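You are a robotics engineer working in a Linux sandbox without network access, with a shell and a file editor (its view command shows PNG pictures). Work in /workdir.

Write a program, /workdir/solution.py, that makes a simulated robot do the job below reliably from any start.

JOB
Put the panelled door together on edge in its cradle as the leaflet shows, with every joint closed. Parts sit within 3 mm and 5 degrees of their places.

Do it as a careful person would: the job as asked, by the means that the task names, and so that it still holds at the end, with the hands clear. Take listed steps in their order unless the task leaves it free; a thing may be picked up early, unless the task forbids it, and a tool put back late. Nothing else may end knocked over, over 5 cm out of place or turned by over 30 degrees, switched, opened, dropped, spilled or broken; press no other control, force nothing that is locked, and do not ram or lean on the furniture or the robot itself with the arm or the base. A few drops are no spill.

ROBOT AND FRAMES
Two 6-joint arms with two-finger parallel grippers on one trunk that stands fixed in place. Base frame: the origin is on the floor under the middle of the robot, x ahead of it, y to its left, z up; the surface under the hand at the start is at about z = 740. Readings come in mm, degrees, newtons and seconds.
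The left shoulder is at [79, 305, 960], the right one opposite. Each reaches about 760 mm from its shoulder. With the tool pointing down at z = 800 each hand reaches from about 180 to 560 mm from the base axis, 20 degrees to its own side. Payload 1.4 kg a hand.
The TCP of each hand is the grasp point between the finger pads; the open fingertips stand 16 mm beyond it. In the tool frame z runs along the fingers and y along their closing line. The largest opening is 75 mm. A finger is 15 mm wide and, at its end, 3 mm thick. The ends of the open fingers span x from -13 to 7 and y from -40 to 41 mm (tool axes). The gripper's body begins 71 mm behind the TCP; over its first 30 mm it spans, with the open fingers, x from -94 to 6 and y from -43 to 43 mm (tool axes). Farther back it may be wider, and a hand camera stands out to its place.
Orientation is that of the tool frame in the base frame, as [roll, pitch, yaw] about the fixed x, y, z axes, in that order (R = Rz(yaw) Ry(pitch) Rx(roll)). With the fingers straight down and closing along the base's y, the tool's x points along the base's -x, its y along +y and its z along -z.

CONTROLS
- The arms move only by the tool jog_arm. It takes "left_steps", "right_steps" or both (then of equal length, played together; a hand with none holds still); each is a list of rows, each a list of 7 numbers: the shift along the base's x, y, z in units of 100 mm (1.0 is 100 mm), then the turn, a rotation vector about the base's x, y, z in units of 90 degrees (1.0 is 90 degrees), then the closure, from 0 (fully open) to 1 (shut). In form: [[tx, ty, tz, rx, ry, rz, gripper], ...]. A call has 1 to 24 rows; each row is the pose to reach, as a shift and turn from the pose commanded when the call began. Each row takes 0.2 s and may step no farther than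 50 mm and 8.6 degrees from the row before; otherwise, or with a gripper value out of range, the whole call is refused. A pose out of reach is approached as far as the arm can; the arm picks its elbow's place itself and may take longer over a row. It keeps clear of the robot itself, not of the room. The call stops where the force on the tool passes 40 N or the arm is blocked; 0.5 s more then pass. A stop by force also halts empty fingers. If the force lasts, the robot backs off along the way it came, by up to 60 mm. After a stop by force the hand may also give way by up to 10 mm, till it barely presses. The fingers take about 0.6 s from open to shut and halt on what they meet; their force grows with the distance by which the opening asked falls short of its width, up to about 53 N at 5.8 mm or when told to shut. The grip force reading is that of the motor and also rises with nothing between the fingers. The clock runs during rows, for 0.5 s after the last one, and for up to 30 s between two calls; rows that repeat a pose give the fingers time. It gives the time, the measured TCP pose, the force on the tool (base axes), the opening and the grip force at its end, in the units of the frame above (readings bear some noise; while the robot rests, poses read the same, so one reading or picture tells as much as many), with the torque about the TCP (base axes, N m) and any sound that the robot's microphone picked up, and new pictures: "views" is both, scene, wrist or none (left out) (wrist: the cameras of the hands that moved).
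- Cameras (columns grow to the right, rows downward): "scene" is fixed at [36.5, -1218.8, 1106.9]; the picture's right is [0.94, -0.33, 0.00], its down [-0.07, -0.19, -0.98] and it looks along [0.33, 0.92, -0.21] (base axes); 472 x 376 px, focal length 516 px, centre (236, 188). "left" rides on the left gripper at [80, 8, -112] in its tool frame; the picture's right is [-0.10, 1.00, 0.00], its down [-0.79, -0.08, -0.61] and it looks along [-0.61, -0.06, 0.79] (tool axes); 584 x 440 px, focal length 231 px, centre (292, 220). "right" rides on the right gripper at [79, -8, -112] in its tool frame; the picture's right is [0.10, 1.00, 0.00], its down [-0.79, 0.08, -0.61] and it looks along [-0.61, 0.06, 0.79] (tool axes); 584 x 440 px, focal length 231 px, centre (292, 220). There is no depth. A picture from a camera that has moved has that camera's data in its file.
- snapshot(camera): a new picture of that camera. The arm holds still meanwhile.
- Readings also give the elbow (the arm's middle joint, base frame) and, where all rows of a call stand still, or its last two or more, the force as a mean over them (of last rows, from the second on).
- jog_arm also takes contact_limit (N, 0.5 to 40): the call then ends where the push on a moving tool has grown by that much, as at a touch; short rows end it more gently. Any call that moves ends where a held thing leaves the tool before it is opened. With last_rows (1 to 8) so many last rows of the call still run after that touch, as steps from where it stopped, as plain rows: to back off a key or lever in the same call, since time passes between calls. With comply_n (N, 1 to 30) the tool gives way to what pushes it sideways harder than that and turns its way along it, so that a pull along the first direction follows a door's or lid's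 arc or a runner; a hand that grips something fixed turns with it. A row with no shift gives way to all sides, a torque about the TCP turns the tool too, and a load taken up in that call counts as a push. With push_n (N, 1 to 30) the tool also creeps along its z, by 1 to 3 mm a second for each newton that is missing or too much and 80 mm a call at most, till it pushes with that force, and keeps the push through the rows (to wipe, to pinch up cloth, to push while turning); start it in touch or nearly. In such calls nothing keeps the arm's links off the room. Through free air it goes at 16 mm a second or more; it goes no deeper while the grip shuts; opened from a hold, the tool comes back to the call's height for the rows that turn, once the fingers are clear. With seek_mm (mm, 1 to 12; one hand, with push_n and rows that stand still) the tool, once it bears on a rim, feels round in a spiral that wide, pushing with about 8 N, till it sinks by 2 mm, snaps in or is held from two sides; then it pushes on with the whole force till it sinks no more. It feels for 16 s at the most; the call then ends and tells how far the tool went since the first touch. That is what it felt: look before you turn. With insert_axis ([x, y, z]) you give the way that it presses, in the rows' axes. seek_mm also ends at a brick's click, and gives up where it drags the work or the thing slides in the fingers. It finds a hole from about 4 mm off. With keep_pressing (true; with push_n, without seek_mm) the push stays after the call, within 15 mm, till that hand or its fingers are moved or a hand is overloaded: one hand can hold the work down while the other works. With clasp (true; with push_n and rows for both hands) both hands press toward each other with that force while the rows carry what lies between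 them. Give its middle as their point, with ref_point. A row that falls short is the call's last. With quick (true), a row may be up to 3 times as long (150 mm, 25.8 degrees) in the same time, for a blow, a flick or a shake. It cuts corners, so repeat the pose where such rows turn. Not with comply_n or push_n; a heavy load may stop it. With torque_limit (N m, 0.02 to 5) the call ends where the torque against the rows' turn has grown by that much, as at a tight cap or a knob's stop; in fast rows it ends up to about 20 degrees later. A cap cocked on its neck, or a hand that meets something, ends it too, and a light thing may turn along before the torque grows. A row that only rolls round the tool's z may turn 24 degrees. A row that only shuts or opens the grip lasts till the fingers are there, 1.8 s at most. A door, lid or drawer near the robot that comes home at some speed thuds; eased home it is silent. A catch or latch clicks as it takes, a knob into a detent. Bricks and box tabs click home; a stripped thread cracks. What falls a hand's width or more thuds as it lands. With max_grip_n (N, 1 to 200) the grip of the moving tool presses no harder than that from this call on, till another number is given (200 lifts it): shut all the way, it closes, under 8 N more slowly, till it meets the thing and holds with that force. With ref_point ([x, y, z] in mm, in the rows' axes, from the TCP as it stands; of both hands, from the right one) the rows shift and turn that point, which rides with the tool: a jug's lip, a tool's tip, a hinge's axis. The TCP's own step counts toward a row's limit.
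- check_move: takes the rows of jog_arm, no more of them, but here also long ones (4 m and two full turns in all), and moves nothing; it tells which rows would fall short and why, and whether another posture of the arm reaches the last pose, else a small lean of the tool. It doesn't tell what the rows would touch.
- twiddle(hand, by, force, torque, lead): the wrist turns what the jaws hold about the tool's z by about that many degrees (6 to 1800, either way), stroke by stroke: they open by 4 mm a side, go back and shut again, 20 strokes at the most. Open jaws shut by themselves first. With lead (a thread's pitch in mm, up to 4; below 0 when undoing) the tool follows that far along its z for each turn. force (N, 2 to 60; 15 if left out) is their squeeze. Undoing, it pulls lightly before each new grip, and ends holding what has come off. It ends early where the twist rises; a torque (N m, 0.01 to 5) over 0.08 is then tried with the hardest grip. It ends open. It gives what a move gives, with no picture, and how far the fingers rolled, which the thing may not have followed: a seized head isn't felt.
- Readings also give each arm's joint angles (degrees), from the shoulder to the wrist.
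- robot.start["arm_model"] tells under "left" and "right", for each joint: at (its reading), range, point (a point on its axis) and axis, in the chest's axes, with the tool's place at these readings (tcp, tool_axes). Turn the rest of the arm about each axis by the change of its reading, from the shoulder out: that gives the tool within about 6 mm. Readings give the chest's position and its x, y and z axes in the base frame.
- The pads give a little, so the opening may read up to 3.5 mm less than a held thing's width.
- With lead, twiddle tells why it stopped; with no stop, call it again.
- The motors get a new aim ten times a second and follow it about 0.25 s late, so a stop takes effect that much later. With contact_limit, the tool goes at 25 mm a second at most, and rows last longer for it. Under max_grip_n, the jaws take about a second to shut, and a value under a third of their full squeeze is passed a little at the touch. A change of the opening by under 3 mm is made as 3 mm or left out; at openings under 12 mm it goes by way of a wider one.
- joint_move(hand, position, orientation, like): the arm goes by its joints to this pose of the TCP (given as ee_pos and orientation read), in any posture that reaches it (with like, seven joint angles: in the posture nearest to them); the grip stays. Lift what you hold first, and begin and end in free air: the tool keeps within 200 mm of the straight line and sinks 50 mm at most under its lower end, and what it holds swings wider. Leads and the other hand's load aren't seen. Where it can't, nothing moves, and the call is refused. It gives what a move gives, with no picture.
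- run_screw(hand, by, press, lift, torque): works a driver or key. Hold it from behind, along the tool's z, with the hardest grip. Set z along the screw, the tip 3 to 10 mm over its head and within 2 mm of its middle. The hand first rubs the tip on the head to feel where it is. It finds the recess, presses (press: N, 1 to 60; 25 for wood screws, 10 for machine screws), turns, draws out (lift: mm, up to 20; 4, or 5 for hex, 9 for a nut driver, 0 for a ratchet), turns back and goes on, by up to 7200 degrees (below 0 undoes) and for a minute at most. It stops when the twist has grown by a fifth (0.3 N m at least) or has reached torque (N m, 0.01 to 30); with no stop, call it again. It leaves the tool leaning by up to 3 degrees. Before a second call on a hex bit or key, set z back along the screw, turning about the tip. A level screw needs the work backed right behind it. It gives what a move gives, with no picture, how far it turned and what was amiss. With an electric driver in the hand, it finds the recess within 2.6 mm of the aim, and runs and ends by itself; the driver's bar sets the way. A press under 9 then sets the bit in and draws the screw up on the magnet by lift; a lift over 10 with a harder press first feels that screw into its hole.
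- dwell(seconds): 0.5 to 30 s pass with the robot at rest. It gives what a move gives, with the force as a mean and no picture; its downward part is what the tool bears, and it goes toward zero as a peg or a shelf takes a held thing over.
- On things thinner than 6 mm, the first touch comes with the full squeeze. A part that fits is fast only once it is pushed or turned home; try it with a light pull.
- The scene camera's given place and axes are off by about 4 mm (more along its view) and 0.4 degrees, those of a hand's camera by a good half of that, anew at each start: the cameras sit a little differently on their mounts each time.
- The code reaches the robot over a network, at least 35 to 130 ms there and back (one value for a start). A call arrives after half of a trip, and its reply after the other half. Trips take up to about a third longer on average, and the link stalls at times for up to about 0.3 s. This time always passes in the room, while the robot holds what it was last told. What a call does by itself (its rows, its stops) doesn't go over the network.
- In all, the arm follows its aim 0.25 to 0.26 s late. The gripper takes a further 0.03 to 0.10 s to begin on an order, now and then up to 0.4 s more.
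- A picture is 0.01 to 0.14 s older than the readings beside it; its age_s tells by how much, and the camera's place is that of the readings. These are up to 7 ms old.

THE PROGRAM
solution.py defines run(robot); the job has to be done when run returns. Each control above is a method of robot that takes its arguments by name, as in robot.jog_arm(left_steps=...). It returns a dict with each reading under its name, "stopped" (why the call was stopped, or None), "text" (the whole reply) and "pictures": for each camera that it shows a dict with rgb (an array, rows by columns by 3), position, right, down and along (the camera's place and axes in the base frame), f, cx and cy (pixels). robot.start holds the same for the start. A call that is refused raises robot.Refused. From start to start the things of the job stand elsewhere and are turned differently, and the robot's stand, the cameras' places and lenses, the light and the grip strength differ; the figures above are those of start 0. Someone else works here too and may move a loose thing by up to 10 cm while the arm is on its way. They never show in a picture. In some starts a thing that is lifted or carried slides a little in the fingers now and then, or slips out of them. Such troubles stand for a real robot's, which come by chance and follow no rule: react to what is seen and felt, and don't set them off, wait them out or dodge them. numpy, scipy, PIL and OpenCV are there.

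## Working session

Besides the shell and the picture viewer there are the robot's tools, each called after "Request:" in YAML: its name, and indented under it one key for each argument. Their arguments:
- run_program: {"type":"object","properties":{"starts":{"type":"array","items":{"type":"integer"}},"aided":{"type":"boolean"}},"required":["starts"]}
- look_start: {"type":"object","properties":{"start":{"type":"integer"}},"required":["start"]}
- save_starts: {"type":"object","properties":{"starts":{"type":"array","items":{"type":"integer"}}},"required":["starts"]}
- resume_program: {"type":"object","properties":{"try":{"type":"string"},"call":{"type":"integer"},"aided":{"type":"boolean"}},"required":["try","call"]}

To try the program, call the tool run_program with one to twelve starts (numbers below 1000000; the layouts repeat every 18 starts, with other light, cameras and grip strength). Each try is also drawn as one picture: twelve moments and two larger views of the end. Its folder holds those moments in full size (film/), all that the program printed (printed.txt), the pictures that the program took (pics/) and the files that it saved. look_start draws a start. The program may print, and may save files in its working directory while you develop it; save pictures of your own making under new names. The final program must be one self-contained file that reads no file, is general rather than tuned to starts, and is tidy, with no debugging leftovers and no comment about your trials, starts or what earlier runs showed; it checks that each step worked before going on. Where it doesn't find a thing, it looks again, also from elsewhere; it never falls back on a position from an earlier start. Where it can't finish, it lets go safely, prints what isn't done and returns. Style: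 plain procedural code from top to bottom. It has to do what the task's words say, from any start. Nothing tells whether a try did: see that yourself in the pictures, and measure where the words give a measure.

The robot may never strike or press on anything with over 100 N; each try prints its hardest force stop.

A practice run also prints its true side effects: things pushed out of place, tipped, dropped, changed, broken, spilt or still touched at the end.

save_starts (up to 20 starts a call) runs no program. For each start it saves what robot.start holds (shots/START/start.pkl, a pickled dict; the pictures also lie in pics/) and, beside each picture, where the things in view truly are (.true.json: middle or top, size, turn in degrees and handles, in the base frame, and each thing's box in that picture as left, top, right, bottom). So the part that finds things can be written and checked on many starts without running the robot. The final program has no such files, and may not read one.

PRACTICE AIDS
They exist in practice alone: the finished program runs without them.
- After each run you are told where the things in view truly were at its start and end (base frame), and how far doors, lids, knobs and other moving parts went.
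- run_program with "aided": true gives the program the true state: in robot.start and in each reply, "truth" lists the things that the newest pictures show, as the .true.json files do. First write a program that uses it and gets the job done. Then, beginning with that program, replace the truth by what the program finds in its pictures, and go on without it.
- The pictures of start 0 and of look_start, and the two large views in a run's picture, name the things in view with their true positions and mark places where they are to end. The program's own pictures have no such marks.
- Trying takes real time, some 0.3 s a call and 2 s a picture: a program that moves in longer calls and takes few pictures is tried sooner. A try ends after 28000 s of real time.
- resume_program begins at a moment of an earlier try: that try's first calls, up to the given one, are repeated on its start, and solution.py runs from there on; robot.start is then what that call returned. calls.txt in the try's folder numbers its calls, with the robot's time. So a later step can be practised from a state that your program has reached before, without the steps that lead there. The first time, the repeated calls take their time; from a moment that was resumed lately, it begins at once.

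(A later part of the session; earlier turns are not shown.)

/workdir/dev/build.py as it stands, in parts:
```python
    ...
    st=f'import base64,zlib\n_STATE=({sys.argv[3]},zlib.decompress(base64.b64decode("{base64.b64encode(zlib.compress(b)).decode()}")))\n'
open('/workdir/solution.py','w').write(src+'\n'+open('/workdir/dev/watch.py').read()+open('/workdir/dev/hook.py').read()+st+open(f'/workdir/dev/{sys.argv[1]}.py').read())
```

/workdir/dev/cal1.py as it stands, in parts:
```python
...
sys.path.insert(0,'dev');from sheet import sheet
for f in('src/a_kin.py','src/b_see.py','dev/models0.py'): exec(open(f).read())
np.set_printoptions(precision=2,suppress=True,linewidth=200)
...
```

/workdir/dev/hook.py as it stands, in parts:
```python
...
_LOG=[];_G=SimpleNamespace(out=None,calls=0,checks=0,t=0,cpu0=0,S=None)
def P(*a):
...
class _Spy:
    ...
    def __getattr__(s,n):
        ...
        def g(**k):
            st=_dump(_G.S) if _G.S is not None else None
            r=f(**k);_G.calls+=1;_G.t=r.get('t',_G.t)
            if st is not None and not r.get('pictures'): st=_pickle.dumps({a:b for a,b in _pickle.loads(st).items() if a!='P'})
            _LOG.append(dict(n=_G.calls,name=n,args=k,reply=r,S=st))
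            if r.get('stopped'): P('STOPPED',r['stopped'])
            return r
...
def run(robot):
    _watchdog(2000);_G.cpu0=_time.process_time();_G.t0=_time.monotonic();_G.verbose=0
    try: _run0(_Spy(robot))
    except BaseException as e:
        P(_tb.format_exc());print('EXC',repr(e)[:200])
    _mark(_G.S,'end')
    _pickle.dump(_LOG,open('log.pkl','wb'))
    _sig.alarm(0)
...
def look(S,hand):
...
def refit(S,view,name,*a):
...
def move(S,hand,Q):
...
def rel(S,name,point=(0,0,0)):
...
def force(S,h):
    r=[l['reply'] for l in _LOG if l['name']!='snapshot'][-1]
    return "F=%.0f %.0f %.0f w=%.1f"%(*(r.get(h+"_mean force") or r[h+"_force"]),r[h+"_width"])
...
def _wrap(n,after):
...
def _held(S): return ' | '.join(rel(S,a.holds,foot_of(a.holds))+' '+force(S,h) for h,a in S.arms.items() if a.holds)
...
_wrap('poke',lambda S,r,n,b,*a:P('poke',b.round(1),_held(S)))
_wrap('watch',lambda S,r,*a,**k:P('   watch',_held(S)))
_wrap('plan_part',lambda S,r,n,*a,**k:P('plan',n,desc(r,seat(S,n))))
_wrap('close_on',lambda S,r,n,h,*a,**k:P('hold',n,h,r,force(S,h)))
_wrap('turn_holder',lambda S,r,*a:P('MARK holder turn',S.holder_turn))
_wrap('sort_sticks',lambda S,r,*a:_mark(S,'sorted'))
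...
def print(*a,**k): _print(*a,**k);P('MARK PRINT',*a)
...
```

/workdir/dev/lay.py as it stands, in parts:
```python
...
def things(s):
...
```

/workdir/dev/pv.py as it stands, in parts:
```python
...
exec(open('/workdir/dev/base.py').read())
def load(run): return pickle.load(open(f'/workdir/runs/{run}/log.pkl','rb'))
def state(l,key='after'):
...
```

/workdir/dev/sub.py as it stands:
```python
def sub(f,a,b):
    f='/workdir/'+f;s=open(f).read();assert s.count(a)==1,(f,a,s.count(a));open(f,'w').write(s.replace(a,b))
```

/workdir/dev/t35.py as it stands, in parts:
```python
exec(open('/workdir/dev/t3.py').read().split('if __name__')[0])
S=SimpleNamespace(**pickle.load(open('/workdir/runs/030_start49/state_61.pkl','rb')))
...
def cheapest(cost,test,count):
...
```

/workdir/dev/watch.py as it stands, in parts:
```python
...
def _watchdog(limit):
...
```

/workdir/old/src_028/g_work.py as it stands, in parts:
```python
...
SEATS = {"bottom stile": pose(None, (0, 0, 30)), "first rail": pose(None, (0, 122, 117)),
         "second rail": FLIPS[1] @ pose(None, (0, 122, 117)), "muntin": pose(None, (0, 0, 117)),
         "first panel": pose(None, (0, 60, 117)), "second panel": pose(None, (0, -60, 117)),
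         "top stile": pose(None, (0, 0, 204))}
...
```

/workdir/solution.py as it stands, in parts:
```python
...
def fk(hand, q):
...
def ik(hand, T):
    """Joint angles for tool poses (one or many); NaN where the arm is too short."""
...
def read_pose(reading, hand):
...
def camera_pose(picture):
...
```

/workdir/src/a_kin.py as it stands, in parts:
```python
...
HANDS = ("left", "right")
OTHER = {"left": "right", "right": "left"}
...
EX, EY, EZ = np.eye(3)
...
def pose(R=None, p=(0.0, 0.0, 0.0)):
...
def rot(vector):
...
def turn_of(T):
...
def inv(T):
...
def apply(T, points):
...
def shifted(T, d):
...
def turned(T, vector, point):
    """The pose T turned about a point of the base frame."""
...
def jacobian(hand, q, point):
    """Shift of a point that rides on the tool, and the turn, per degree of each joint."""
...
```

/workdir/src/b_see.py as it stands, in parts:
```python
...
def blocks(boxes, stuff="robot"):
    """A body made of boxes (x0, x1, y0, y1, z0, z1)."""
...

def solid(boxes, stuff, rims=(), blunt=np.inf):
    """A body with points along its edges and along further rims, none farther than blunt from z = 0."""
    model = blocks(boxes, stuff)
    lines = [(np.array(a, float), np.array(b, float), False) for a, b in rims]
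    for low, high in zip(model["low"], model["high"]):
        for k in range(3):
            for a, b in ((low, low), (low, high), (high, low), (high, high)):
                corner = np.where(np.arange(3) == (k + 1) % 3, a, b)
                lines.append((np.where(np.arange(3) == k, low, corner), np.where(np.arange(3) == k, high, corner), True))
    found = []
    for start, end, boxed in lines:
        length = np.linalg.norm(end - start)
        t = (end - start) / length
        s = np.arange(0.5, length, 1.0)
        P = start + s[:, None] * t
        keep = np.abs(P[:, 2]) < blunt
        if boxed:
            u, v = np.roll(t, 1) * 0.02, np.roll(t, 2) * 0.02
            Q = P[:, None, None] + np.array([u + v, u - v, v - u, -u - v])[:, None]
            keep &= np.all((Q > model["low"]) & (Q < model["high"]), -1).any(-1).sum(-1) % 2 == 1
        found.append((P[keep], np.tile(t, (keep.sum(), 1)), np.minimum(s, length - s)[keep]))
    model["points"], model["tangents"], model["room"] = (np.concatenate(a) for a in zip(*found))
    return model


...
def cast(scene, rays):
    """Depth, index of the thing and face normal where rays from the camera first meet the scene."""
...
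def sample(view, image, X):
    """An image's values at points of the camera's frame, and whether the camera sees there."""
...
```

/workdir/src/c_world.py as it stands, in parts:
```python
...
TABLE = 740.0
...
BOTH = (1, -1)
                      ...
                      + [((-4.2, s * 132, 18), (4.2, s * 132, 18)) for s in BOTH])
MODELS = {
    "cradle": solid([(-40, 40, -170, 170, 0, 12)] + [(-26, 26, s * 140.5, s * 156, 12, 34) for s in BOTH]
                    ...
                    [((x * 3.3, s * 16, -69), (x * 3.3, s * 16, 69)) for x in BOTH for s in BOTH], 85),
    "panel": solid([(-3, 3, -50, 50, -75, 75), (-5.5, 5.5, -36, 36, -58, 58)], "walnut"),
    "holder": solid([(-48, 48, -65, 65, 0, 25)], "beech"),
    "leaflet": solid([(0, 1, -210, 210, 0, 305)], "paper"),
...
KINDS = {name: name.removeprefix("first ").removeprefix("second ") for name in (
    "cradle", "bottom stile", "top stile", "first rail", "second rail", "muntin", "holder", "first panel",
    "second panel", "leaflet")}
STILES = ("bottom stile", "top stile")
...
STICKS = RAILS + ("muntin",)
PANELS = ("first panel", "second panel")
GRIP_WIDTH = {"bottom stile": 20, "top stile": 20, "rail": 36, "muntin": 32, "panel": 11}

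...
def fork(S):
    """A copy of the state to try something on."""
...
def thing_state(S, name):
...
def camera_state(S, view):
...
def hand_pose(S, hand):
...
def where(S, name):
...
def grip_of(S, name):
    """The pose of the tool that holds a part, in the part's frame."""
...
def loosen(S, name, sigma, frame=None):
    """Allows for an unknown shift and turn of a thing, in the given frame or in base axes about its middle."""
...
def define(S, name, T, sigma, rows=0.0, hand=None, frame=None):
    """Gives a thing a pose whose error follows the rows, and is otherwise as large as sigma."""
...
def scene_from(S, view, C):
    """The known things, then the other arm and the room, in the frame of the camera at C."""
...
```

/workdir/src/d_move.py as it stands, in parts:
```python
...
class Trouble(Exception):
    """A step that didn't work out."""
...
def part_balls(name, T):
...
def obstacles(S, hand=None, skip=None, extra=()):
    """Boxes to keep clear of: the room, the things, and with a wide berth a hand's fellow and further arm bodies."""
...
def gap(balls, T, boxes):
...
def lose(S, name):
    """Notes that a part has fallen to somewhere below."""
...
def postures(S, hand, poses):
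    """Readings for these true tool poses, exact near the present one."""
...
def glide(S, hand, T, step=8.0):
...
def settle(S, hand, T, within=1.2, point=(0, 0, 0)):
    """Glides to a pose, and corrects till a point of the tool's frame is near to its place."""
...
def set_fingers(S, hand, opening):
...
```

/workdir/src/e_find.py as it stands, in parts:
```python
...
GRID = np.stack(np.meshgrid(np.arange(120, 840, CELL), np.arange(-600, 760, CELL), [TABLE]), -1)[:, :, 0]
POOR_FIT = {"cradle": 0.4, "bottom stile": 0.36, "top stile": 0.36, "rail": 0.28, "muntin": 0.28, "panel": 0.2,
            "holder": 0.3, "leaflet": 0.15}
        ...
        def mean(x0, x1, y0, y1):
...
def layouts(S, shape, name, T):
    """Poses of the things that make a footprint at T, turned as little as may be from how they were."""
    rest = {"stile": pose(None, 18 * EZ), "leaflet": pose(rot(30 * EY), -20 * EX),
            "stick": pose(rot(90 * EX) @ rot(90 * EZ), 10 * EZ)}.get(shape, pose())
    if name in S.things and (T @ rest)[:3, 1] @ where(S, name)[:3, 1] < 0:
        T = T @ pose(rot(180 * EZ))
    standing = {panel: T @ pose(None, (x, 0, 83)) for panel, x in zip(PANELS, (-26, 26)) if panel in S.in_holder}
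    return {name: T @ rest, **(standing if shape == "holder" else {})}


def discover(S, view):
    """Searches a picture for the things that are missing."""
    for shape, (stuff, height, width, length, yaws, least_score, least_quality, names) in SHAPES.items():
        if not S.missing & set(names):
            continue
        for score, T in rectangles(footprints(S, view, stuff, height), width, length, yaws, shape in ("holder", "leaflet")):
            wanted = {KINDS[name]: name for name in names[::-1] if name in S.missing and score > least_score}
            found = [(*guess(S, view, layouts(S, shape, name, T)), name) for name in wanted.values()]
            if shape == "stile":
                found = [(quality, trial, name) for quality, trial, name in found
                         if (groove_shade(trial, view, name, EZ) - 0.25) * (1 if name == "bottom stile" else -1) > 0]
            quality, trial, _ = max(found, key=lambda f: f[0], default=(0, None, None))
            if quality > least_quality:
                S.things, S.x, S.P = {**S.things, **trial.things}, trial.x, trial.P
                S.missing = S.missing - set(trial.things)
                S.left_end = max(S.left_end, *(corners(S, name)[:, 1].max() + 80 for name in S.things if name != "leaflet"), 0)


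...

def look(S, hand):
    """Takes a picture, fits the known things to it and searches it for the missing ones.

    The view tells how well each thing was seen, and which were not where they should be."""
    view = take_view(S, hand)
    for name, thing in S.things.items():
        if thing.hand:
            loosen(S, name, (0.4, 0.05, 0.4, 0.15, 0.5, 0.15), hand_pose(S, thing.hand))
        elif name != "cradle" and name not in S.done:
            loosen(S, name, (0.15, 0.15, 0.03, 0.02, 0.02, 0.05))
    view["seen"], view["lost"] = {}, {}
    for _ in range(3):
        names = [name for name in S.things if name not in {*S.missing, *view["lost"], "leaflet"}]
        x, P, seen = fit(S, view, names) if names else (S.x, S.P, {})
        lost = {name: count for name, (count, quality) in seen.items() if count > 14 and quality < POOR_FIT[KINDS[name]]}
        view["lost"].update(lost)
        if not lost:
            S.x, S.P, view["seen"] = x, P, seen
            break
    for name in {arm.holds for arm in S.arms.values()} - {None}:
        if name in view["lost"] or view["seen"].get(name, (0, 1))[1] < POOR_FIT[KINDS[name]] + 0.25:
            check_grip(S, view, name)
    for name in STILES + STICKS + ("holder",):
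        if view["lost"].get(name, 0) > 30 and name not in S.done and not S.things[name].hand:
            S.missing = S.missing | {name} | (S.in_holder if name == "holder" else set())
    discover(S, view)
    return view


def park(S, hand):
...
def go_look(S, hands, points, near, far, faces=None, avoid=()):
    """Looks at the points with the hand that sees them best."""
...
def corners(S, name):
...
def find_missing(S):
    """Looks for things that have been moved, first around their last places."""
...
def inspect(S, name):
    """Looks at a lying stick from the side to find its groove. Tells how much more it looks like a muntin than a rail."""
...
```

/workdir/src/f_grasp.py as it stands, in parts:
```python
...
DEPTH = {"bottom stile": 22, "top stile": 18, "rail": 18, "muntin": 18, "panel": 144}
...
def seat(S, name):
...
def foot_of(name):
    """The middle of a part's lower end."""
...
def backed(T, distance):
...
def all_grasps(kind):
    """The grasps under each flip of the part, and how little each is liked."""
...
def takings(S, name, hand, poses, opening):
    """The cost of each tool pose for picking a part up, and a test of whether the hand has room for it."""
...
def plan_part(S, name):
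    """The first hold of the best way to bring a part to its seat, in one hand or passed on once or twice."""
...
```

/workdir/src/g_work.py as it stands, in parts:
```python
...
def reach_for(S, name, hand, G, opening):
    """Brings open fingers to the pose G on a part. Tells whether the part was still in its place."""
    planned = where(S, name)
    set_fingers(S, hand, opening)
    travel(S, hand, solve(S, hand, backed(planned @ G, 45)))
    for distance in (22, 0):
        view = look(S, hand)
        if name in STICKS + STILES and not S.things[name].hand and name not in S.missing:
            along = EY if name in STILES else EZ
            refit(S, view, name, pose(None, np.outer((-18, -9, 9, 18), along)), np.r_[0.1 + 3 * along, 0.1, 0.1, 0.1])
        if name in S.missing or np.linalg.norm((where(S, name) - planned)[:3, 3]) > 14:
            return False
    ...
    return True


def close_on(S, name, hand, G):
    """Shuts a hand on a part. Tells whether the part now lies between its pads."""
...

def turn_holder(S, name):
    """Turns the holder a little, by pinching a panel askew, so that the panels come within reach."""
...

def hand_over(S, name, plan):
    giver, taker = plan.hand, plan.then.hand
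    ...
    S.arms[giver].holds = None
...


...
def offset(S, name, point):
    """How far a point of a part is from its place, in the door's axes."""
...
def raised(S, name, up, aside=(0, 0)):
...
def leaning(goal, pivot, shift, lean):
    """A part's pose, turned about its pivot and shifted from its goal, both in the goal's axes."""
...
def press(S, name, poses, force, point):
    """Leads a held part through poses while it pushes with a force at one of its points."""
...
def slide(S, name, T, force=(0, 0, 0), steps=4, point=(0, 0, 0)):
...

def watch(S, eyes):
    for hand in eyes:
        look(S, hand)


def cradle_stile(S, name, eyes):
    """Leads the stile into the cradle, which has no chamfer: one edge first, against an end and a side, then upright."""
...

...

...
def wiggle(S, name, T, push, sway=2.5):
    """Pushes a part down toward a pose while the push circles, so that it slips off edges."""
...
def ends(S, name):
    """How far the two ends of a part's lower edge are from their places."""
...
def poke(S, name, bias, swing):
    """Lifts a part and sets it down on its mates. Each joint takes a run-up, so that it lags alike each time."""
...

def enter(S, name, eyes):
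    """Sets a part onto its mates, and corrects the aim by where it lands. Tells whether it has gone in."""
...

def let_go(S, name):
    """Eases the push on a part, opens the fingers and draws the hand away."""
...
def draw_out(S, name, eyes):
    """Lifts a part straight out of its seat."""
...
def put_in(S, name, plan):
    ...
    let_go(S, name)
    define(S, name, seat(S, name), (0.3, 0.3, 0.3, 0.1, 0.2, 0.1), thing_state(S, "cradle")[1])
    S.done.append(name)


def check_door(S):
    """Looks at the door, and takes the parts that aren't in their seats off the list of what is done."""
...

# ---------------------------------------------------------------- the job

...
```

```bash
cd /workdir; mkdir -p old/src_030 && cp src/*.py old/src_030/; cat > /tmp/e1.py <<'E'
exec(open('dev/sub.py').read())
sub('src/b_see.py','''def solid(boxes, stuff, rims=(), blunt=np.inf):
    """A body with points along its edges and along further rims, none farther than blunt from z = 0."""
    model = blocks(boxes, stuff)
    lines = [(np.array(a, float), np.array(b, float), False) for a, b in rims]
    for low, high in zip(model["low"], model["high"]):''','''def solid(boxes, stuff, rims=(), blunt=np.inf, edged=True):
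    """A body with points along its boxes' edges and along further rims, none farther than blunt from z = 0."""
    model = blocks(boxes, stuff)
    lines = [(np.array(a, float), np.array(b, float), False) for a, b in rims]
    for low, high in zip(model["low"], model["high"]) if edged else ():''')
sub('src/c_world.py','''    "panel": solid([(-3, 3, -50, 50, -75, 75), (-5.5, 5.5, -36, 36, -58, 58)], "walnut"),
''','''    "panel": solid([(-3, 3, -50, 50, -73.7, 73.7), (-1.7, 1.7, -50, 50, -75, 75), (-5.5, 5.5, -35, 35, -58, 58)], "walnut",
                   PANEL_RIMS, edged=False),
''')
sub('src/c_world.py','''MODELS = {''','''PANEL_RIMS = [rim for x in BOTH for s in BOTH for rim in (((x * 3, s * 50, -73.7), (x * 3, s * 50, 73.7)),
                                                          ((x * 1.7, -50, s * 75), (x * 1.7, 50, s * 75)))]
MODELS = {''')
E
python3 /tmp/e1.py; cat > dev/t36.py <<'E'
# replay all looks with present code; stats of panel quality
exec(open('/workdir/dev/pv.py').read().split("if __name__")[0])
for run in sys.argv[1].split(','):
    L=[l for l in load(run) if 'after' in l]
    for l in L[::int(sys.argv[2])]:
        S=SimpleNamespace(**pickle.loads(l['S']))
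        S.robot=SimpleNamespace(snapshot=lambda camera:l['reply'])
        b={n:where(S,n) for n in PANELS if n in S.things}
        v=look(S,l['args']['camera'])
        o=[f"{n[:3]}{'H' if S.things[n].hand else 'D' if n in S.done else 'h'} {v['seen'].get(n,(0,0))[0]}/{v['seen'].get(n,(0,0))[1]:.2f}{'LOST' if n in v['lost'] else ''} {(inv(b[n])@where(S,n))[:3,3].round(1)}" for n in b if n in v['seen'] or n in v['lost']]
        if o: print(run[-2:],l['n'],l['args']['camera'][0],' | '.join(o))
    del L
E
python3 dev/t36.py 030_start50 9 | head -42
```

```text
50 47 l firh 81/0.60 [-0.1  0.   0. ] | sech 78/0.69 [-0.   0.1  0. ]
50 77 r firh 3/0.35 [0.2 0.3 0. ]
50 98 r firh 67/0.37 [-0.8 -0.9  0. ] | sech 36/0.35 [-0.7 -0.4  0. ]
50 122 r firh 15/0.83 [-0.1 -0.1 -0. ]
50 151 r firh 45/0.53 [-0.3 -0.5  0. ] | sech 41/0.47 [ 0.1 -0.1 -0. ]
50 174 r firh 110/0.34 [-1.3 -0.6  0.1] | sech 106/0.40 [ 0.2 -1.3 -0.1]
50 211 r firH 74/0.79 [-0.8  0.8 24.4]
50 224 l firH 83/0.73 [-1.2  1.4 -1.4] | sech 9/0.66 [-0. -0. -0.]
50 239 r firH 75/0.80 [-0.5  0.6  0.8]
50 252 l firH 82/0.73 [-0.5  0.4 -1.5] | sech 9/0.59 [ 0.  -0.1  0. ]
50 266 r firH 75/0.78 [-0.3  0.1  0.5]
50 280 l firH 82/0.72 [-0.8  1.  -1.8] | sech 9/0.61 [-0. -0.  0.]
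50 294 r firH 74/0.79 [-0.4  1.   0.6]
50 314 l firH 76/0.72 [0.2 0.3 1. ]
50 328 r firH 20/0.76 [ 0.1 -0.2  0.3]
50 362 l firD 26/0.36 [-0.1  0.  -0.1] | secH 86/0.40 [ 0.4 -1.1 -2.3]
50 376 r secH 0/0.00LOST [-0.4  0.   0.7]
50 389 l firD 27/0.34 [ 0.  -0.1 -0. ] | secH 88/0.49 [0.6 0.1 0.1]
50 404 r secH 0/0.00LOST [-0.6  0.4  0.6]
50 417 l firD 26/0.43 [ 0. -0. -0.] | secH 89/0.49 [ 0.2 -1.8 10.1]
50 459 r firD 36/0.42 [-0.  0.  0.] | secD 37/0.63 [-0. -0.  0.]
50 486 r firD 38/0.63 [ 0. -0.  0.] | secD 39/0.53 [ 0. -0. -0.]
```

```bash
cd /workdir; cat > dev/t37.py <<'E'
exec(open('/workdir/dev/pv.py').read().split("if __name__")[0])
import re
def colours(S,view,T,half,ys,zs):
    C=camera_state(S,view)[0];M=inv(C)@T;side=np.sign(inv(M)[0,3])
    X=apply(M,np.array([(side*half,y,z) for y in ys for z in zs]))
    v,seen=sample(view,view['rgb'],X);seen&=cast(scene_from(S,view,C),X/X[:,2:])[0]>X[:,2]-6
    return v[seen]
for run in sys.argv[1].split(','):
    ks=[int(m) for m in re.findall(r'\[(\d+)\] MARK checked [4-7]',open(f'/workdir/runs/{run}/out.txt').read())]
    L={l['n']:l for l in load(run) if l['n'] in ks}
    for k in ks:
        S,v=state(L[k]);ash=np.median(colours(S,v,seat(S,'muntin'),10,(-8,0,8),range(-60,61,10)),0)
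        for p in PANELS:
            c=colours(S,v,seat(S,p),3,range(-35,36,7),range(-63,64,7))/ash
            if len(c): print(run[-2:],k,p[:3],p in S.done,len(c),'ash',ash.round(),'g',np.percentile(c[:,1],(10,50,90)),'r/g',np.percentile(c[:,0]/c[:,1],(10,50,90)),'b/g',np.percentile(c[:,2]/c[:,1],(50,)))
    del L
E
python3 dev/t37.py 030_start50,030_start44,030_start36
```

```text
50 168 fir False 196 ash [65. 55. 37.] g [1.51 2.36 3.37] r/g [0.71 0.87 0.95] b/g [1.3]
50 168 sec False 201 ash [65. 55. 37.] g [1.63 2.66 3.22] r/g [0.69 0.87 0.95] b/g [1.32]
50 337 fir True 209 ash [72. 60. 40.] g [0.25 0.34 0.39] r/g [1.27 1.34 1.45] b/g [0.81]
50 337 sec False 209 ash [72. 60. 40.] g [1.22 1.83 2.99] r/g [0.69 0.73 1.03] b/g [1.29]
50 428 fir True 209 ash [73. 64. 43.] g [0.26 0.36 0.41] r/g [1.27 1.35 1.44] b/g [0.85]
50 428 sec True 209 ash [73. 64. 43.] g [0.23 0.32 0.36] r/g [1.27 1.35 1.48] b/g [0.82]
50 517 fir True 185 ash [59. 50. 32.] g [0.16 0.3  0.35] r/g [1.32 1.39 1.65] b/g [0.75]
50 517 sec True 160 ash [59. 50. 32.] g [0.15 0.28 0.32] r/g [1.32 1.4  1.65] b/g [0.74]
44 556 fir False 203 ash [88. 76. 52.] g [1.89 2.54 3.09] r/g [0.75 0.86 0.94] b/g [1.35]
44 556 sec False 201 ash [88. 76. 52.] g [1.66 2.65 3.06] r/g [0.73 0.86 0.9 ] b/g [1.35]
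44 669 fir True 209 ash [80. 74. 50.] g [0.3  0.4  0.45] r/g [1.21 1.28 1.37] b/g [0.92]
44 669 sec False 163 ash [80. 74. 50.] g [1.46 2.29 3.43] r/g [0.72 0.9  1.01] b/g [1.33]
44 891 fir True 209 ash [87. 80. 57.] g [0.29 0.36 0.41] r/g [1.22 1.28 1.36] b/g [0.87]
44 891 sec True 173 ash [87. 80. 57.] g [0.25 0.35 0.41] r/g [1.2  1.28 1.39] b/g [0.87]
36 213 fir False 180 ash [102.  86.  59.] g [1.56 1.78 2.79] r/g [0.68 0.85 0.93] b/g [1.24]
36 213 sec False 180 ash [102.  86.  59.] g [1.35 1.64 2.57] r/g [0.69 0.85 0.96] b/g [1.22]
36 539 fir True 209 ash [106.  84.  55.] g [1.42 1.75 2.21] r/g [0.65 0.66 0.95] b/g [1.29]
36 539 sec False 209 ash [106.  84.  55.] g [1.34 1.63 1.76] r/g [0.64 0.66 0.98] b/g [1.27]
```

```bash
cd /workdir; cat > /tmp/e2.py <<'E'
exec(open('dev/sub.py').read())
# panels tied to the holder
sub('src/c_world.py','''GRIP_WIDTH =''','''SLOTS = {panel: pose(None, (x, 0, 83)) for panel, x in zip(PANELS, (-26, 26))}
GRIP_WIDTH =''')
sub('src/e_find.py','''    standing = {panel: T @ pose(None, (x, 0, 83)) for panel, x in zip(PANELS, (-26, 26)) if panel in S.in_holder}
''','''    standing = {panel: T @ slot for panel, slot in SLOTS.items() if panel in S.in_holder}
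''')
sub('src/e_find.py','''def look(S, hand):''','''def stand_panels(S):
    """Takes the panels to stand in their slots, where they may lean a little."""
    for panel in sorted(S.in_holder - S.missing):
        T, rows = thing_state(S, "holder")
        define(S, panel, T @ SLOTS[panel], (0.3, 0.5, 0.2, 0.1, 0.9, 0.2), rows, frame=T @ shifted(SLOTS[panel], -70 * EZ))


def look(S, hand):''')
sub('src/e_find.py','''    view["seen"], view["lost"] = {}, {}
''','''    stand_panels(S)
    view["seen"], view["lost"] = {}, {}
''')
sub('src/e_find.py','''    discover(S, view)
    return view
''','''    discover(S, view)
    stand_panels(S)
    return view
''')
sub('src/e_find.py','''"panel": 0.2,''','''"panel": 0.22,''')
sub('src/g_work.py','''        if name in S.missing or np.linalg''','''        if name in S.in_holder and name in view["lost"]:
            S.missing = S.missing | S.in_holder | {"holder"}
        if name in S.missing or np.linalg''')
s=open('src/g_work.py').read()
a=s.index('def turn_holder');b=s.index('def hand_over')
s=s[:a]+'''def turn_round(S, name):
    """Turns a part that can't be taken as it lies, by pinching it askew. A panel turns its holder along."""
    things = S.in_holder | {"holder"} if name in S.in_holder else {name}
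    so_far, opening = S.holder_turn * (name in PANELS), GRIP_WIDTH[KINDS[name]] + 30
    before, options = where(S, min(things, key=len)), []
    G, dislike = all_grasps(KINDS[name])
    for angle in np.array([-24, -16, -8, 8, 16, 24]) - so_far:
        trial, cost = fork(S), abs(angle + so_far) / 8
        for thing in things:
            define(trial, thing, turned(where(S, thing), angle * EZ, where(S, name)[:3, 3]), 0.1)
        if name not in PANELS and gap(part_balls(name, where(trial, name)), pose(None, 5 * EZ), obstacles(S, skip=name)) < 3:
            continue
        for part in sorted(things - {"holder"}):
            plan = plan_part(trial, part)
            cost += plan.cost if plan else np.inf if part == name else 30
            define(trial, part, seat(S, part), 0.1)
        poses = where(S, name) @ G
        poses[:, :3, :3] = rot(angle * EZ) @ poses[:, :3, :3]
        for hand in HANDS if np.isfinite(cost) and 4 < abs(angle) < 30 else ():
            take_cost, has_room = takings(S, name, hand, poses, opening)
            take_cost += np.linalg.norm((poses - where(S, name))[:, :2, 3], axis=1) / 20
            options += [(cost + take_cost[k], hand, poses[k], angle) for k, in cheapest(take_cost + dislike, has_room, 1)]
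    if not options:
        raise Trouble(f"no hand can bring the {name} to its place")
    _, hand, T, angle = min(options, key=lambda option: option[0])
    park(S, OTHER[hand])
    if reach_for(S, name, hand, inv(where(S, name)) @ T, opening):
        for less in (8, 14, 20, 26, 32, 38, 75, 12):
            set_fingers(S, hand, opening - less)
        for thing in things:
            define(S, thing, turned(where(S, thing), angle * EZ, T[:3, 3]), (5, 5, 0.2, 0.2, 0.2, 4))
        S.missing, S.holder_turn = S.missing | things, S.holder_turn + angle * (name in PANELS)
        glide(S, hand, backed(hand_pose(S, hand), 45))
        find_missing(S)
        if name in PANELS:
            S.holder_turn += turn_of(where(S, "holder") @ inv(before))[2] - angle


def free_panel(S, name, hand):
    """Draws a panel out of its slot, or leaves it there again if the holder comes along. Tells whether it is out."""
    low, holder = hand_pose(S, hand), where(S, "holder")
    leant = turned(low, -1.5 * np.sign(SLOTS[name][0, 3]) * holder[:3, 1], apply(where(S, name), foot_of(name)))
    move(S, hand, postures(S, hand, [shifted(leant, up * EZ) for up in (0, 0, 8, 16, 26, 36)]))
    settle(S, hand, shifted(leant, 34 * EZ), 4)
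    loosen(S, "holder", (2, 2, 0, 0, 0, 1.5))
    with suppress(NoWay):
        view = go_look(S, [OTHER[hand]], corners(S, "holder"), 180, 480)
        refit(S, view, "holder", pose(None, np.outer((12, 22, 32), EZ)), (3, 3, 3, 2, 3, 2))
    park(S, OTHER[hand])
    if where(S, "holder")[2, 3] < TABLE + 8:
        return True
    define(S, "holder", holder, (5, 5, 0.2, 0.2, 0.2, 4))
    slide(S, name, low @ inv(grip_of(S, name)), -3 * EZ, 8)
    slotted = hand_pose(S, hand)[2, 3] < low[2, 3] + 8
    if slotted:
        let_go(S, name)
        S.in_holder = S.in_holder | {name}
    else:
        settle(S, hand, shifted(low, 45 * EZ), 4)
    S.missing = S.missing | S.in_holder | {"holder"}
    return not slotted


def fetch(S, name):
    """Picks a part up, unless a hand has it already. Gives the plan for it."""
    for _ in range(6):
        if not S.things[name].hand:
            find_missing(S)
        if name in S.tumbled:
            inspect(S, name)
            S.tumbled = S.tumbled - {name}
        plan, in_holder = plan_part(S, name), name in S.in_holder
        if S.things[name].hand:
            if plan is None:
                raise Trouble(f"no hand can bring the {name} to its place")
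            return plan
        if plan is None:
            turn_round(S, name)
            continue
        park(S, OTHER[plan.hand])
        if in_holder:
            loosen(S, "holder", (1.5, 1.5, 0, 0, 0, 0.7))
        if not close_on(S, name, plan.hand, plan.grasp):
            continue
        if not in_holder:
            glide(S, plan.hand, shifted(hand_pose(S, plan.hand), 34 * EZ))
        if not in_holder or free_panel(S, name, plan.hand):
            look(S, plan.hand)
            return plan
    raise Trouble(f"I can't get hold of the {name}")


'''+s[b:]
a=s.index('def watch');b=s.index('def cradle_stile')
s=s[:a]+'''def sway(S, amount):
    """Takes the parts that are in the door to be at their seats, but leaning by about so many degrees."""
    carrier, pitch = "cradle", 0.05
    for name in [name for name in SEATS if name in S.done]:
        T = seat(S, name)
        define(S, name, T, (0.3, 0.4, 0.25, pitch, 0.15 + amount, 0.1), thing_state(S, carrier)[1], frame=T @ pose(None, foot_of(name)))
        carrier, pitch = name if name in STILES else carrier, 0.1 + amount / 2


def watch(S, eyes, amount=0.6):
    sway(S, amount)
    for hand in eyes:
        look(S, hand)


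'''+s[b:]
a=s.index('def enter');b=s.index('def let_go')
s=s[:a]+'''def rock(S, name, push, sideways):
    """Leads a part round on the frame, which sways along and slips under it at the ends of its play."""
    foot, middle, angles = foot_of(name), raised(S, name, DEPTH[KINDS[name]] - 3), np.arange(1, 19) * np.pi / 9
    swings = np.r_[np.c_[np.sin(angles), np.cos(angles)], np.zeros((3, 2))]
    poses = [leaning(middle, foot, (10 * x, 3 * y, 0), (0, 2 * x, 0)) for x, y in swings]
    press(S, name, poses, np.c_[sideways * swings, np.full(len(swings), -push)], foot)


def entered(S, name):
    off = ends(S, name)
    return off[:, 2].max() < DEPTH[KINDS[name]] - 3.5 and np.abs(off[:, :2]).max() < (5 if name in STICKS else 10)


def enter(S, name, eyes):
    """Sets a part onto its mates, and corrects the aim by where it lands. Tells whether it has gone in."""
    hand, depth, foot = S.things[name].hand, DEPTH[KINDS[name]], foot_of(name)
    swing = np.where(jacobian(hand, S.arms[hand].q, apply(where(S, name), foot))[2] > -0.01, 0.7, -0.7)
    bias, lags = np.zeros(6), []
    for k in range(7):
        poke(S, name, bias, swing)
        watch(S, eyes, 0.2)
        landing = inv(seat(S, name)) @ where(S, name)
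        lags.append(np.r_[(apply(landing, foot) - foot)[:2], 0, turn_of(landing)] - bias)
        bias = -np.clip(np.mean(lags[-3:] if k > 2 else lags[-2:] if k > 1 else lags[-1:], 0), -8, 8)
        off = ends(S, name)
        near = np.abs(off[:, :2]).max() < (2 if name in STICKS else 3) or off[:, 2].min() < depth - 1.5
        for sideways in ((2.5,) if name in STICKS else (1.5, 2.5, 3.5)) * int(near):
            if entered(S, name):
                break
            if name in STICKS:
                wiggle(S, name, raised(S, name, depth - 4), 7, sideways)
            else:
                rock(S, name, 3.5 if name in PANELS else 5, sideways)
            watch(S, eyes)
        if entered(S, name):
            return True
    return False


'''+s[b:]
s=s.replace('''            watch(S, eyes)
        return ends(S, name)[:, 2].max() < plan.height + 8
''','''            watch(S, eyes)
        return np.all(np.abs(ends(S, name)) < (5.5, 5.5, plan.height + 8))
''')
s=s.replace('''    define(S, name, seat(S, name), (0.3, 0.3, 0.3, 0.1, 0.2, 0.1), thing_state(S, "cradle")[1])
    S.done.append(name)
''','''    S.done.append(name)
    sway(S, 0)
''')
a=s.index('def check_door');b=s.index('# ---------------------------------------------------------------- the job')
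s=s[:a]+'''def face_colours(S, view, name):
    """The colours that a view shows of the nearer face of a part in the door."""
    C, (depth, half, _) = camera_state(S, view)[0], MODELS[KINDS[name]]["high"][0]
    T = inv(C) @ seat(S, name)
    face = np.meshgrid(depth * np.sign(inv(T)[0, 3]), np.linspace(-0.7, 0.7, 7) * half, np.arange(-63, 64, 7))
    X = apply(T, np.stack(face, -1).reshape(-1, 3))
    colours, seen = sample(view, view["rgb"], X)
    return colours[seen & (cast(scene_from(S, view, C), X / X[:, 2:])[0] > X[:, 2] - 6)] + 1


def fills_bay(S, view, name):
    """Whether a panel's bay shows dark walnut beside the muntin's light wood."""
    walnut, ash = face_colours(S, view, name), face_colours(S, view, "muntin")
    if min(len(walnut), len(ash)) < 20:
        return False
    red, green, _ = (walnut / np.median(ash, 0)).T
    return np.mean((green < 0.75) & (red > 1.08 * green)) > 0.8


def check_door(S):
    """Looks at the door, and takes the parts that aren't in their seats off the list of what is done."""
    doubts = set(S.done)
    for _ in range(4):
        sway(S, 0.1)
        newest = S.done[-1]
        loosen(S, newest, 1.5 * np.eye(6)[2])
        view = go_look(S, HANDS, np.vstack([corners(S, name) for name in S.done]), 190, 340, np.array([(-0.8, 0, 0.6), (0.8, 0, 0.6)]))
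        for name in [name for name in S.done if name not in PANELS and (name == newest or name in view["lost"])]:
            refit(S, view, name, pose(None, np.arange(0, 25, 6)[:, None] * EZ), (1, 1, 2, 1.5, 1.5, 0.5))
        doubts = {name for name in doubts if not (fills_bay(S, view, name) if name in PANELS else
                                                  name in view["seen"] and ends(S, name)[:, 2].max() < 2)}
        if not doubts:
            return
    for name in doubts:
        S.done.remove(name)
        if name in view["lost"] or name in PANELS:
            lose(S, name)


'''+s[b:]
open('src/g_work.py','w').write(s)
sub('dev/hook.py',"_wrap('turn_holder',lambda S,r,*a:P('MARK holder turn',S.holder_turn))","_wrap('turn_round',lambda S,r,n:P('MARK turn',n,S.holder_turn))\n_wrap('free_panel',lambda S,r,n,h:P('MARK freed',r,where(S,'holder')[:3,3],(inv(where(S,'holder'))@where(S,n))[:3,3]))")
sub('dev/hook.py',"_wrap('watch',lambda S,r,*a,**k:P('   watch',_held(S)))","""def _tips(S):
    if not any(a.holds in PANELS+('top stile',) for a in S.arms.values()): return ''
    return 'tips '+' '.join('%.1f,%.1f'%tuple(offset(S,n,(0,0,75))[:2]) for n in ('first rail','muntin','second rail'))
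_wrap('watch',lambda S,r,*a,**k:P('   watch',_held(S),_tips(S)))""")
E
python3 /tmp/e2.py; cat > dev/ex14.py <<'E'
_enter0=enter;_tried=set()
def enter(S,name,eyes):
    if name in ('first panel','top stile') and name not in _tried:
        _tried.add(name);rng=np.random.default_rng(int(_G.t*10))
        hand, depth, foot = S.things[name].hand, DEPTH[KINDS[name]], foot_of(name)
        swing = np.where(jacobian(hand, S.arms[hand].q, apply(where(S, name), foot))[2] > -0.01, 0.7, -0.7)
        bias,lags=np.zeros(6),[]
        for k in range(8 if name in PANELS else 5):
            b=bias+np.r_[rng.uniform(-2.5,2.5),rng.uniform(-1.8,1.8),0,0,0,0]*(k>0)
            poke(S,name,b,swing);watch(S,eyes,.2)
            landing = inv(seat(S, name)) @ where(S, name)
            lags.append(np.r_[(apply(landing, foot) - foot)[:2], 0, turn_of(landing)] - b)
            bias=-np.clip(np.mean(lags[-3:],0),-8,8);r0=rel(S,name,foot)+' '+_tips(S);n=0
            for sw in (1.5,2.5,3.5,4.5):
                if entered(S,name): break
                rock(S,name,3.5 if name in PANELS else 5,sw);watch(S,eyes);n+=1
            P('TRIAL',name[:3],r0,'rocks',n,entered(S,name),'z=%.1f'%ends(S,name)[:,2].max())
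            if entered(S,name):
                slide(S,name,raised(S,name,ends(S,name)[:,2].max()),(0,0,0),3);watch(S,eyes)
            draw_out(S,name,eyes);watch(S,eyes)
    return _enter0(S,name,eyes)
E
python3 dev/build.py ex14; timeout 500 python3 dev/mock.py 130 | tail -5; cat dev/mock.py | head -60
```

```text
Trying again: I can't find the bottom stile and the cradle and the first panel and the first rail and the holder and the muntin and the second panel and the second rail and the top stile.
Trying again: I can't find the bottom stile and the cradle and the first panel and the first rail and the holder and the muntin and the second panel and the second rail and the top stile.
Trying again: I can't find the bottom stile and the cradle and the first panel and the first rail and the holder and the muntin and the second panel and the second rail and the top stile.
EXC KeyboardInterrupt()
# dry run: ideal arms, blank pictures
import pickle,sys,os,numpy as np
from scipy.spatial.transform import Rotation as Rot
sys.path.insert(0,'/workdir');os.makedirs('/tmp/mock',exist_ok=True);os.chdir('/tmp/mock')
import solution as M
class R:
    class Refused(Exception): pass
    def __init__(s):
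        s.start=pickle.load(open('/workdir/shots/0/start.pkl','rb'));s.T={h:M.read_pose(s.start,h) for h in M.HANDS};s.w={h:75. for h in M.HANDS};s.n=0
        s.m={h:M.inv(s.T[h])@M.camera_pose(s.start['pictures'][h]) for h in M.HANDS}
    def rep(s):
        s.n+=1
        if s.n>int(sys.argv[1]): raise KeyboardInterrupt
        r={'stopped':None,'text':'','t':s.n}
        for h,T in s.T.items(): r.update({h+'_ee_pos':T[:3,3],h+'_orientation':Rot.from_matrix(T[:3,:3]).as_euler('xyz',degrees=True),h+'_width':s.w[h],h+'_force':[0,0,0]})
        return r
    def check_move(s,**k): return {'text':'every row is in reach'}
    def jog_arm(s,**k):
        for h in M.HANDS:
            if h+'_steps' in k:
                r=np.array(k[h+'_steps'][-1]);s.T[h]=M.pose(M.rot(90*r[3:6])@s.T[h][:3,:3],s.T[h][:3,3]+100*r[:3]);s.w[h]=75*(1-r[6])
        return s.rep()
    def snapshot(s,camera):
        C=s.T[camera]@s.m[camera];p=dict(s.start['pictures'][camera]);p.update(rgb=np.full_like(p['rgb'],90),right=C[:3,0],down=C[:3,1],along=C[:3,2],position=C[:3,3])
        return {'pictures':{camera:p},'text':'','stopped':None}
M.run(R())
```

```bash
cd /workdir; cat > dev/mock2.py <<'E'
# dry run: ideal arms, perfect knowledge (looks change nothing). mock2.py LAYOUT [maxcalls]
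import pickle,sys,os,numpy as np
from scipy.spatial.transform import Rotation as Rot
sys.path.insert(0,'/workdir');sys.path.insert(0,'/workdir/dev');os.makedirs('/tmp/mock',exist_ok=True);os.chdir('/tmp/mock')
import solution as M
B={};exec(open('/workdir/dev/t3.py').read().split('if __name__')[0],B)
L=int(sys.argv[1]);W=B['world'](L);MAX=int(sys.argv[2]) if len(sys.argv)>2 else 900
class R:
    class Refused(Exception): pass
    def __init__(s):
        s.start=pickle.load(open(f'/workdir/shots/{L}/start.pkl','rb'));s.T={h:M.read_pose(s.start,h) for h in M.HANDS};s.w={h:75. for h in M.HANDS};s.n=0;s.last={}
        s.m={h:M.inv(s.T[h])@M.camera_pose(s.start['pictures'][h]) for h in M.HANDS}
    def rep(s):
        s.n+=1
        if s.n>MAX: raise KeyboardInterrupt
        r={'stopped':None,'text':'','t':s.n}
        for h,T in s.T.items():
            a=M._G.S.arms[h];q=M.ik(h,T)-a.side*a.friction;T=M.fk(h,q)
            r.update({h+'_ee_pos':T[:3,3],h+'_orientation':Rot.from_matrix(T[:3,:3]).as_euler('xyz',degrees=True),h+'_width':s.w[h],h+'_force':[0,0,0]})
        return r
    def check_move(s,**k): return {'text':'every row is in reach'}
    def jog_arm(s,**k):
        for h in M.HANDS:
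            if h+'_steps' in k:
                r=np.array(k[h+'_steps'][-1]);s.T[h]=M.pose(M.rot(90*r[3:6])@s.T[h][:3,:3],s.T[h][:3,3]+100*r[:3])
                if r[6]<1: s.w[h]=75*(1-r[6]);s.last[h]=s.w[h]
                else: s.w[h]=max(s.last[h]-18,10)
        return s.rep()
    def snapshot(s,camera):
        C=M.fk(camera,M._G.S.arms[camera].q)@s.m[camera];p=dict(s.start['pictures'][camera]);p.update(rgb=np.full_like(p['rgb'],90),right=C[:3,0],down=C[:3,1],along=C[:3,2],position=C[:3,3])
        return {'pictures':{camera:p},'text':'','stopped':None}
def fit(S,view,names,limit=40): return S.x,S.P,{n:(100,.8) for n in names}
def discover(S,view): S.missing=set()
_n=M._new0
def new(robot):
    S=_n(robot)
    for n in W.things: M.define(S,n,B['where'](W,n),(.5,.5,.2,.2,.2,.4))
    S.missing=set();S.sorted=True;S.left_end=W.left_end;return S
_fb=M.fills_bay
M.fit=fit;M.discover=discover;M._new0=new;M.fills_bay=lambda *a:_fb(*a) or True
M.run(R())
E
timeout 550 python3 dev/mock2.py 14; grep -E 'MARK|plan|TRACE|Error|File' /tmp/mock/out.txt | cut -c1-150 | tail -40
```

```text
Trying again: the bottom stile doesn't go in.
Trying again: the bottom stile doesn't go in.
Trying again: the bottom stile doesn't go in.
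Trying again: the bottom stile doesn't go in.
Trying again: the bottom stile doesn't go in.
Trying again: the bottom stile doesn't go in.
Trying again: the bottom stile doesn't go in.
Trying again: the bottom stile doesn't go in.
Not in place: bottom stile, first rail, second rail, muntin, first panel, second panel, top stile.
[0] plan bottom stile l c0.5 p0,3 dir-90/0 h0
[10] MARK fetched bottom stile t=7 cpu=1 real=1 checks=5
[105] MARK PRINT Trying again: the bottom stile doesn't go in.
[105] TRACE put_in:1709 < run:1806
[117] plan bottom stile l c2.3 p-1,3 dir-90/0 h0
[117] MARK fetched bottom stile t=73 cpu=4 real=3 checks=70
[212] MARK PRINT Trying again: the bottom stile doesn't go in.
[212] TRACE put_in:1709 < run:1806
[223] plan bottom stile l c4.3 p-1,3 dir-90/0 h0
[223] MARK fetched bottom stile t=138 cpu=7 real=5 checks=134
[321] MARK PRINT Trying again: the bottom stile doesn't go in.
[321] TRACE put_in:1709 < run:1806
[332] plan bottom stile l c6.3 p-1,3 dir-90/0 h0
[332] MARK fetched bottom stile t=206 cpu=11 real=7 checks=201
[429] MARK PRINT Trying again: the bottom stile doesn't go in.
[429] TRACE put_in:1709 < run:1806
[441] plan bottom stile l c8.3 p-1,3 dir-90/0 h0
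[441] MARK fetched bottom stile t=274 cpu=15 real=10 checks=268
[534] MARK PRINT Trying again: the bottom stile doesn't go in.
[534] TRACE put_in:1709 < run:1806
[545] plan bottom stile l c10.3 p-1,3 dir-90/0 h0
[545] MARK fetched bottom stile t=337 cpu=18 real=12 checks=330
[641] MARK PRINT Trying again: the bottom stile doesn't go in.
[641] TRACE put_in:1709 < run:1806
[652] plan bottom stile l c12.3 p-1,3 dir-90/0 h0
[652] MARK fetched bottom stile t=403 cpu=22 real=14 checks=395
[745] MARK PRINT Trying again: the bottom stile doesn't go in.
[745] TRACE put_in:1709 < run:1806
[756] plan bottom stile l c14.3 p-1,3 dir-90/0 h0
[756] MARK fetched bottom stile t=466 cpu=25 real=17 checks=457
[852] MARK PRINT Trying again: the bottom stile doesn't go in.
[852] TRACE put_in:1709 < run:1806
[869] MARK PRINT Not in place: bottom stile, first rail, second rail, muntin, first panel, second panel, top stile.
[869] MARK end t=538 cpu=28 real=18 checks=527
```

```bash
cd /workdir; sed -i 's/^M.fit=fit;/M.STIFFNESS=M.STIFFNESS*1e3;M.strain=lambda S,h:np.zeros(6);M.fit=fit;/' dev/mock2.py; timeout 550 python3 dev/mock2.py 14; grep -E 'MARK|plan|TRACE|Error|File' /tmp/mock/out.txt | cut -c1-110 | tail -12
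```

```text
Trying again: the first rail doesn't go in.
Trying again: the first rail doesn't go in.
Trying again: the first rail doesn't go in.
Trying again: the first rail doesn't go in.
Trying again: the first rail doesn't go in.
Trying again: the first rail doesn't go in.
Trying again: the first rail doesn't go in.
Trying again: the first rail doesn't go in.
Not in place: first rail, second rail, muntin, first panel, second panel, top stile.
[691] MARK PRINT Trying again: the first rail doesn't go in.
[691] TRACE put_in:1709 < run:1806
[701] plan first rail l c2.0 p-0,53 dir-0/55 h0
[701] MARK fetched first rail t=323 cpu=20 real=13 checks=309
[769] MARK PRINT Trying again: the first rail doesn't go in.
[769] TRACE put_in:1709 < run:1806
[779] plan first rail l c4.0 p-0,53 dir-0/55 h0
[779] MARK fetched first rail t=365 cpu=23 real=14 checks=350
[847] MARK PRINT Trying again: the first rail doesn't go in.
[847] TRACE put_in:1709 < run:1806
[863] MARK PRINT Not in place: first rail, second rail, muntin, first panel, second panel, top stile.
[863] MARK end t=413 cpu=25 real=16 checks=396
```

```bash
cd /workdir; grep -v -E 'look|CHECK' /tmp/mock/out.txt | grep -A14 -m1 'fetched first rail' | cut -c1-130
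```

```text
[52] MARK fetched first rail t=35 cpu=3 real=2 checks=30
[57] poke [0. 0. 0. 0. 0. 0.] d=-0.3 1.4 13.5 t=0.2 -0.2 0.0 F=0 0 0 w=36.0
[59]    watch d=-0.3 1.4 13.5 t=0.2 -0.2 0.0 F=0 0 0 w=36.0 
[60] press [ 0.  0. -4.] d=-0.1 1.6 2.3 t=0.2 -0.2 0.0 F=0 0 0 w=36.0
[61] press [ -0.  -0. -12.] d=-0.2 1.4 2.6 t=0.1 -0.2 0.0 F=0 0 0 w=36.0
[62] press [ 0.  0. -2.] d=-0.2 1.4 3.5 t=0.1 -0.2 0.0 F=0 0 0 w=36.0
[64]    watch d=-0.2 1.4 3.5 t=0.1 -0.2 0.0 F=0 0 0 w=36.0 
[65] press [ -0.  -0. -18.] d=-0.1 1.5 3.0 t=0.1 -0.2 0.0 F=0 0 0 w=36.0
[66] press [ 0.  0. -2.] d=-0.2 1.4 3.6 t=0.1 -0.2 0.0 F=0 0 0 w=36.0
[68]    watch d=-0.2 1.4 3.6 t=0.1 -0.2 0.0 F=0 0 0 w=36.0 
[69] press [ -0.  -0. -24.] d=-0.2 1.4 2.9 t=0.1 -0.2 0.0 F=0 0 0 w=36.0
[70] press [ 0.  0. -2.] d=-0.2 1.4 3.6 t=0.1 -0.2 0.0 F=0 0 0 w=36.0
[72]    watch d=-0.2 1.4 3.6 t=0.1 -0.2 0.0 F=0 0 0 w=36.0 
[73] press [0. 0. 0.] d=-1.6 0.3 23.7 t=-0.3 -0.1 0.1 F=0 0 0 w=36.0
[73]    watch d=-1.6 0.3 23.7 t=-0.3 -0.1 0.1 F=0 0 0 w=36.0 
```

```bash
cd /workdir; sed -i 's/^M.STIFFNESS=/M.FRICTION=M.FRICTION*0;M.STIFFNESS=/' dev/mock2.py; timeout 550 python3 dev/mock2.py 14; grep -E 'MARK|plan|TRACE|Error|File' /tmp/mock/out.txt | cut -c1-110 | tail -12;  timeout 550 python3 dev/mock2.py 13 | tail -3; grep -E 'MARK|plan|TRACE|Error|File' /tmp/mock/out.txt | cut -c1-110 | tail -3
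```

```text
The door is together.
[177] MARK freed True [ 689.62 -168.42  740.  ] [-23.9    0.04 118.11]
[178] MARK fetched first panel t=124 cpu=22 real=18 checks=93
[274] MARK checked 5 0.0/0.0 t=159 cpu=24 real=19 checks=126
[277] plan second panel r c2.6 p0,52 dir90/65 h24
[291] MARK freed True [ 689.62 -168.42  740.  ] [ 24.98  -1.67 118.64]
[292] MARK fetched second panel t=173 cpu=27 real=21 checks=138
[316] MARK checked 6 0.0/0.0 t=184 cpu=28 real=22 checks=147
[319] plan top stile l c2.0 p0,3 dir-90/35 h0
[328] MARK fetched top stile t=193 cpu=29 real=23 checks=154
[391] MARK checked 7 0.0/0.0 t=219 cpu=31 real=24 checks=178
[395] MARK PRINT The door is together.
[395] MARK end t=223 cpu=31 real=24 checks=182
The door is together.
[397] MARK checked 7 0.0/0.0 t=227 cpu=35 real=30 checks=188
[400] MARK PRINT The door is together.
[400] MARK end t=230 cpu=35 real=31 checks=191
```

```bash
cd /workdir; df -h . | tail -1; du -sh runs; cat > /tmp/e3.py <<'E'
exec(open('dev/sub.py').read())
sub('dev/hook.py',"""            _LOG.append(dict(""","""            if len(_LOG)>0: _pickle.dump(_LOG.pop(),_G.log)
            if n!='snapshot': _G.last=r
            _LOG.append(dict(""")
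sub('dev/hook.py',"r=[l['reply'] for l in _LOG if l['name']!='snapshot'][-1]","r=_G.last")
sub('dev/hook.py',"_watchdog(2000);","_watchdog(2000);_G.log=open('log.pkl','wb');")
sub('dev/hook.py',"_pickle.dump(_LOG,open('log.pkl','wb'))","_pickle.dump(_LOG.pop(),_G.log);_G.log.close()")
sub('dev/pv.py',"def load(run): return pickle.load(open(f'/workdir/runs/{run}/log.pkl','rb'))","""def load(run,only=None):
    f=open(f'/workdir/runs/{run}/log.pkl','rb');o=[]
    for _ in range(99999):
        try: l=pickle.load(f)
        except EOFError: break
        o+=[a for a in (l if isinstance(l,list) else [l]) if only is None or a['n'] in only]
    return o""")
E
python3 /tmp/e3.py; grep -l "log.pkl" dev/t2[5-7].py; sed -n 1,12p dev/t27.py; rm -rf runs/029* runs/02[0-4]*/log.pkl runs/01*/log.pkl; python3 dev/build.py ex14; timeout 550 python3 dev/mock2.py 3 | tail -3
```

```text
/dev/vda        252G  6.6G   75G   9% /
4.0G	runs
dev/t27.py
# unusual reply lines : t27.py RUNGLOB
import pickle,glob,sys,re,collections
for f in sorted(glob.glob('/workdir/runs/'+sys.argv[1]+'*/log.pkl')):
    out=collections.defaultdict(list)
    for l in pickle.load(open(f,'rb')):
        if l['name']=='snapshot': continue
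        for x in l['reply']['text'].split('\n'):
            if not re.match(r'(t:|left_|right_|chest|(left|right) joints allow|$)',x): out[re.sub(r'-?[\d.]+','#',x)[:150]].append((l['n'],*re.findall(r'(\d+) N',x)))
    for k,v in out.items(): print(f.split('/')[3],k,len(v),str(v[:8]).replace(',)',')').replace("'",''))
The door is together.
```

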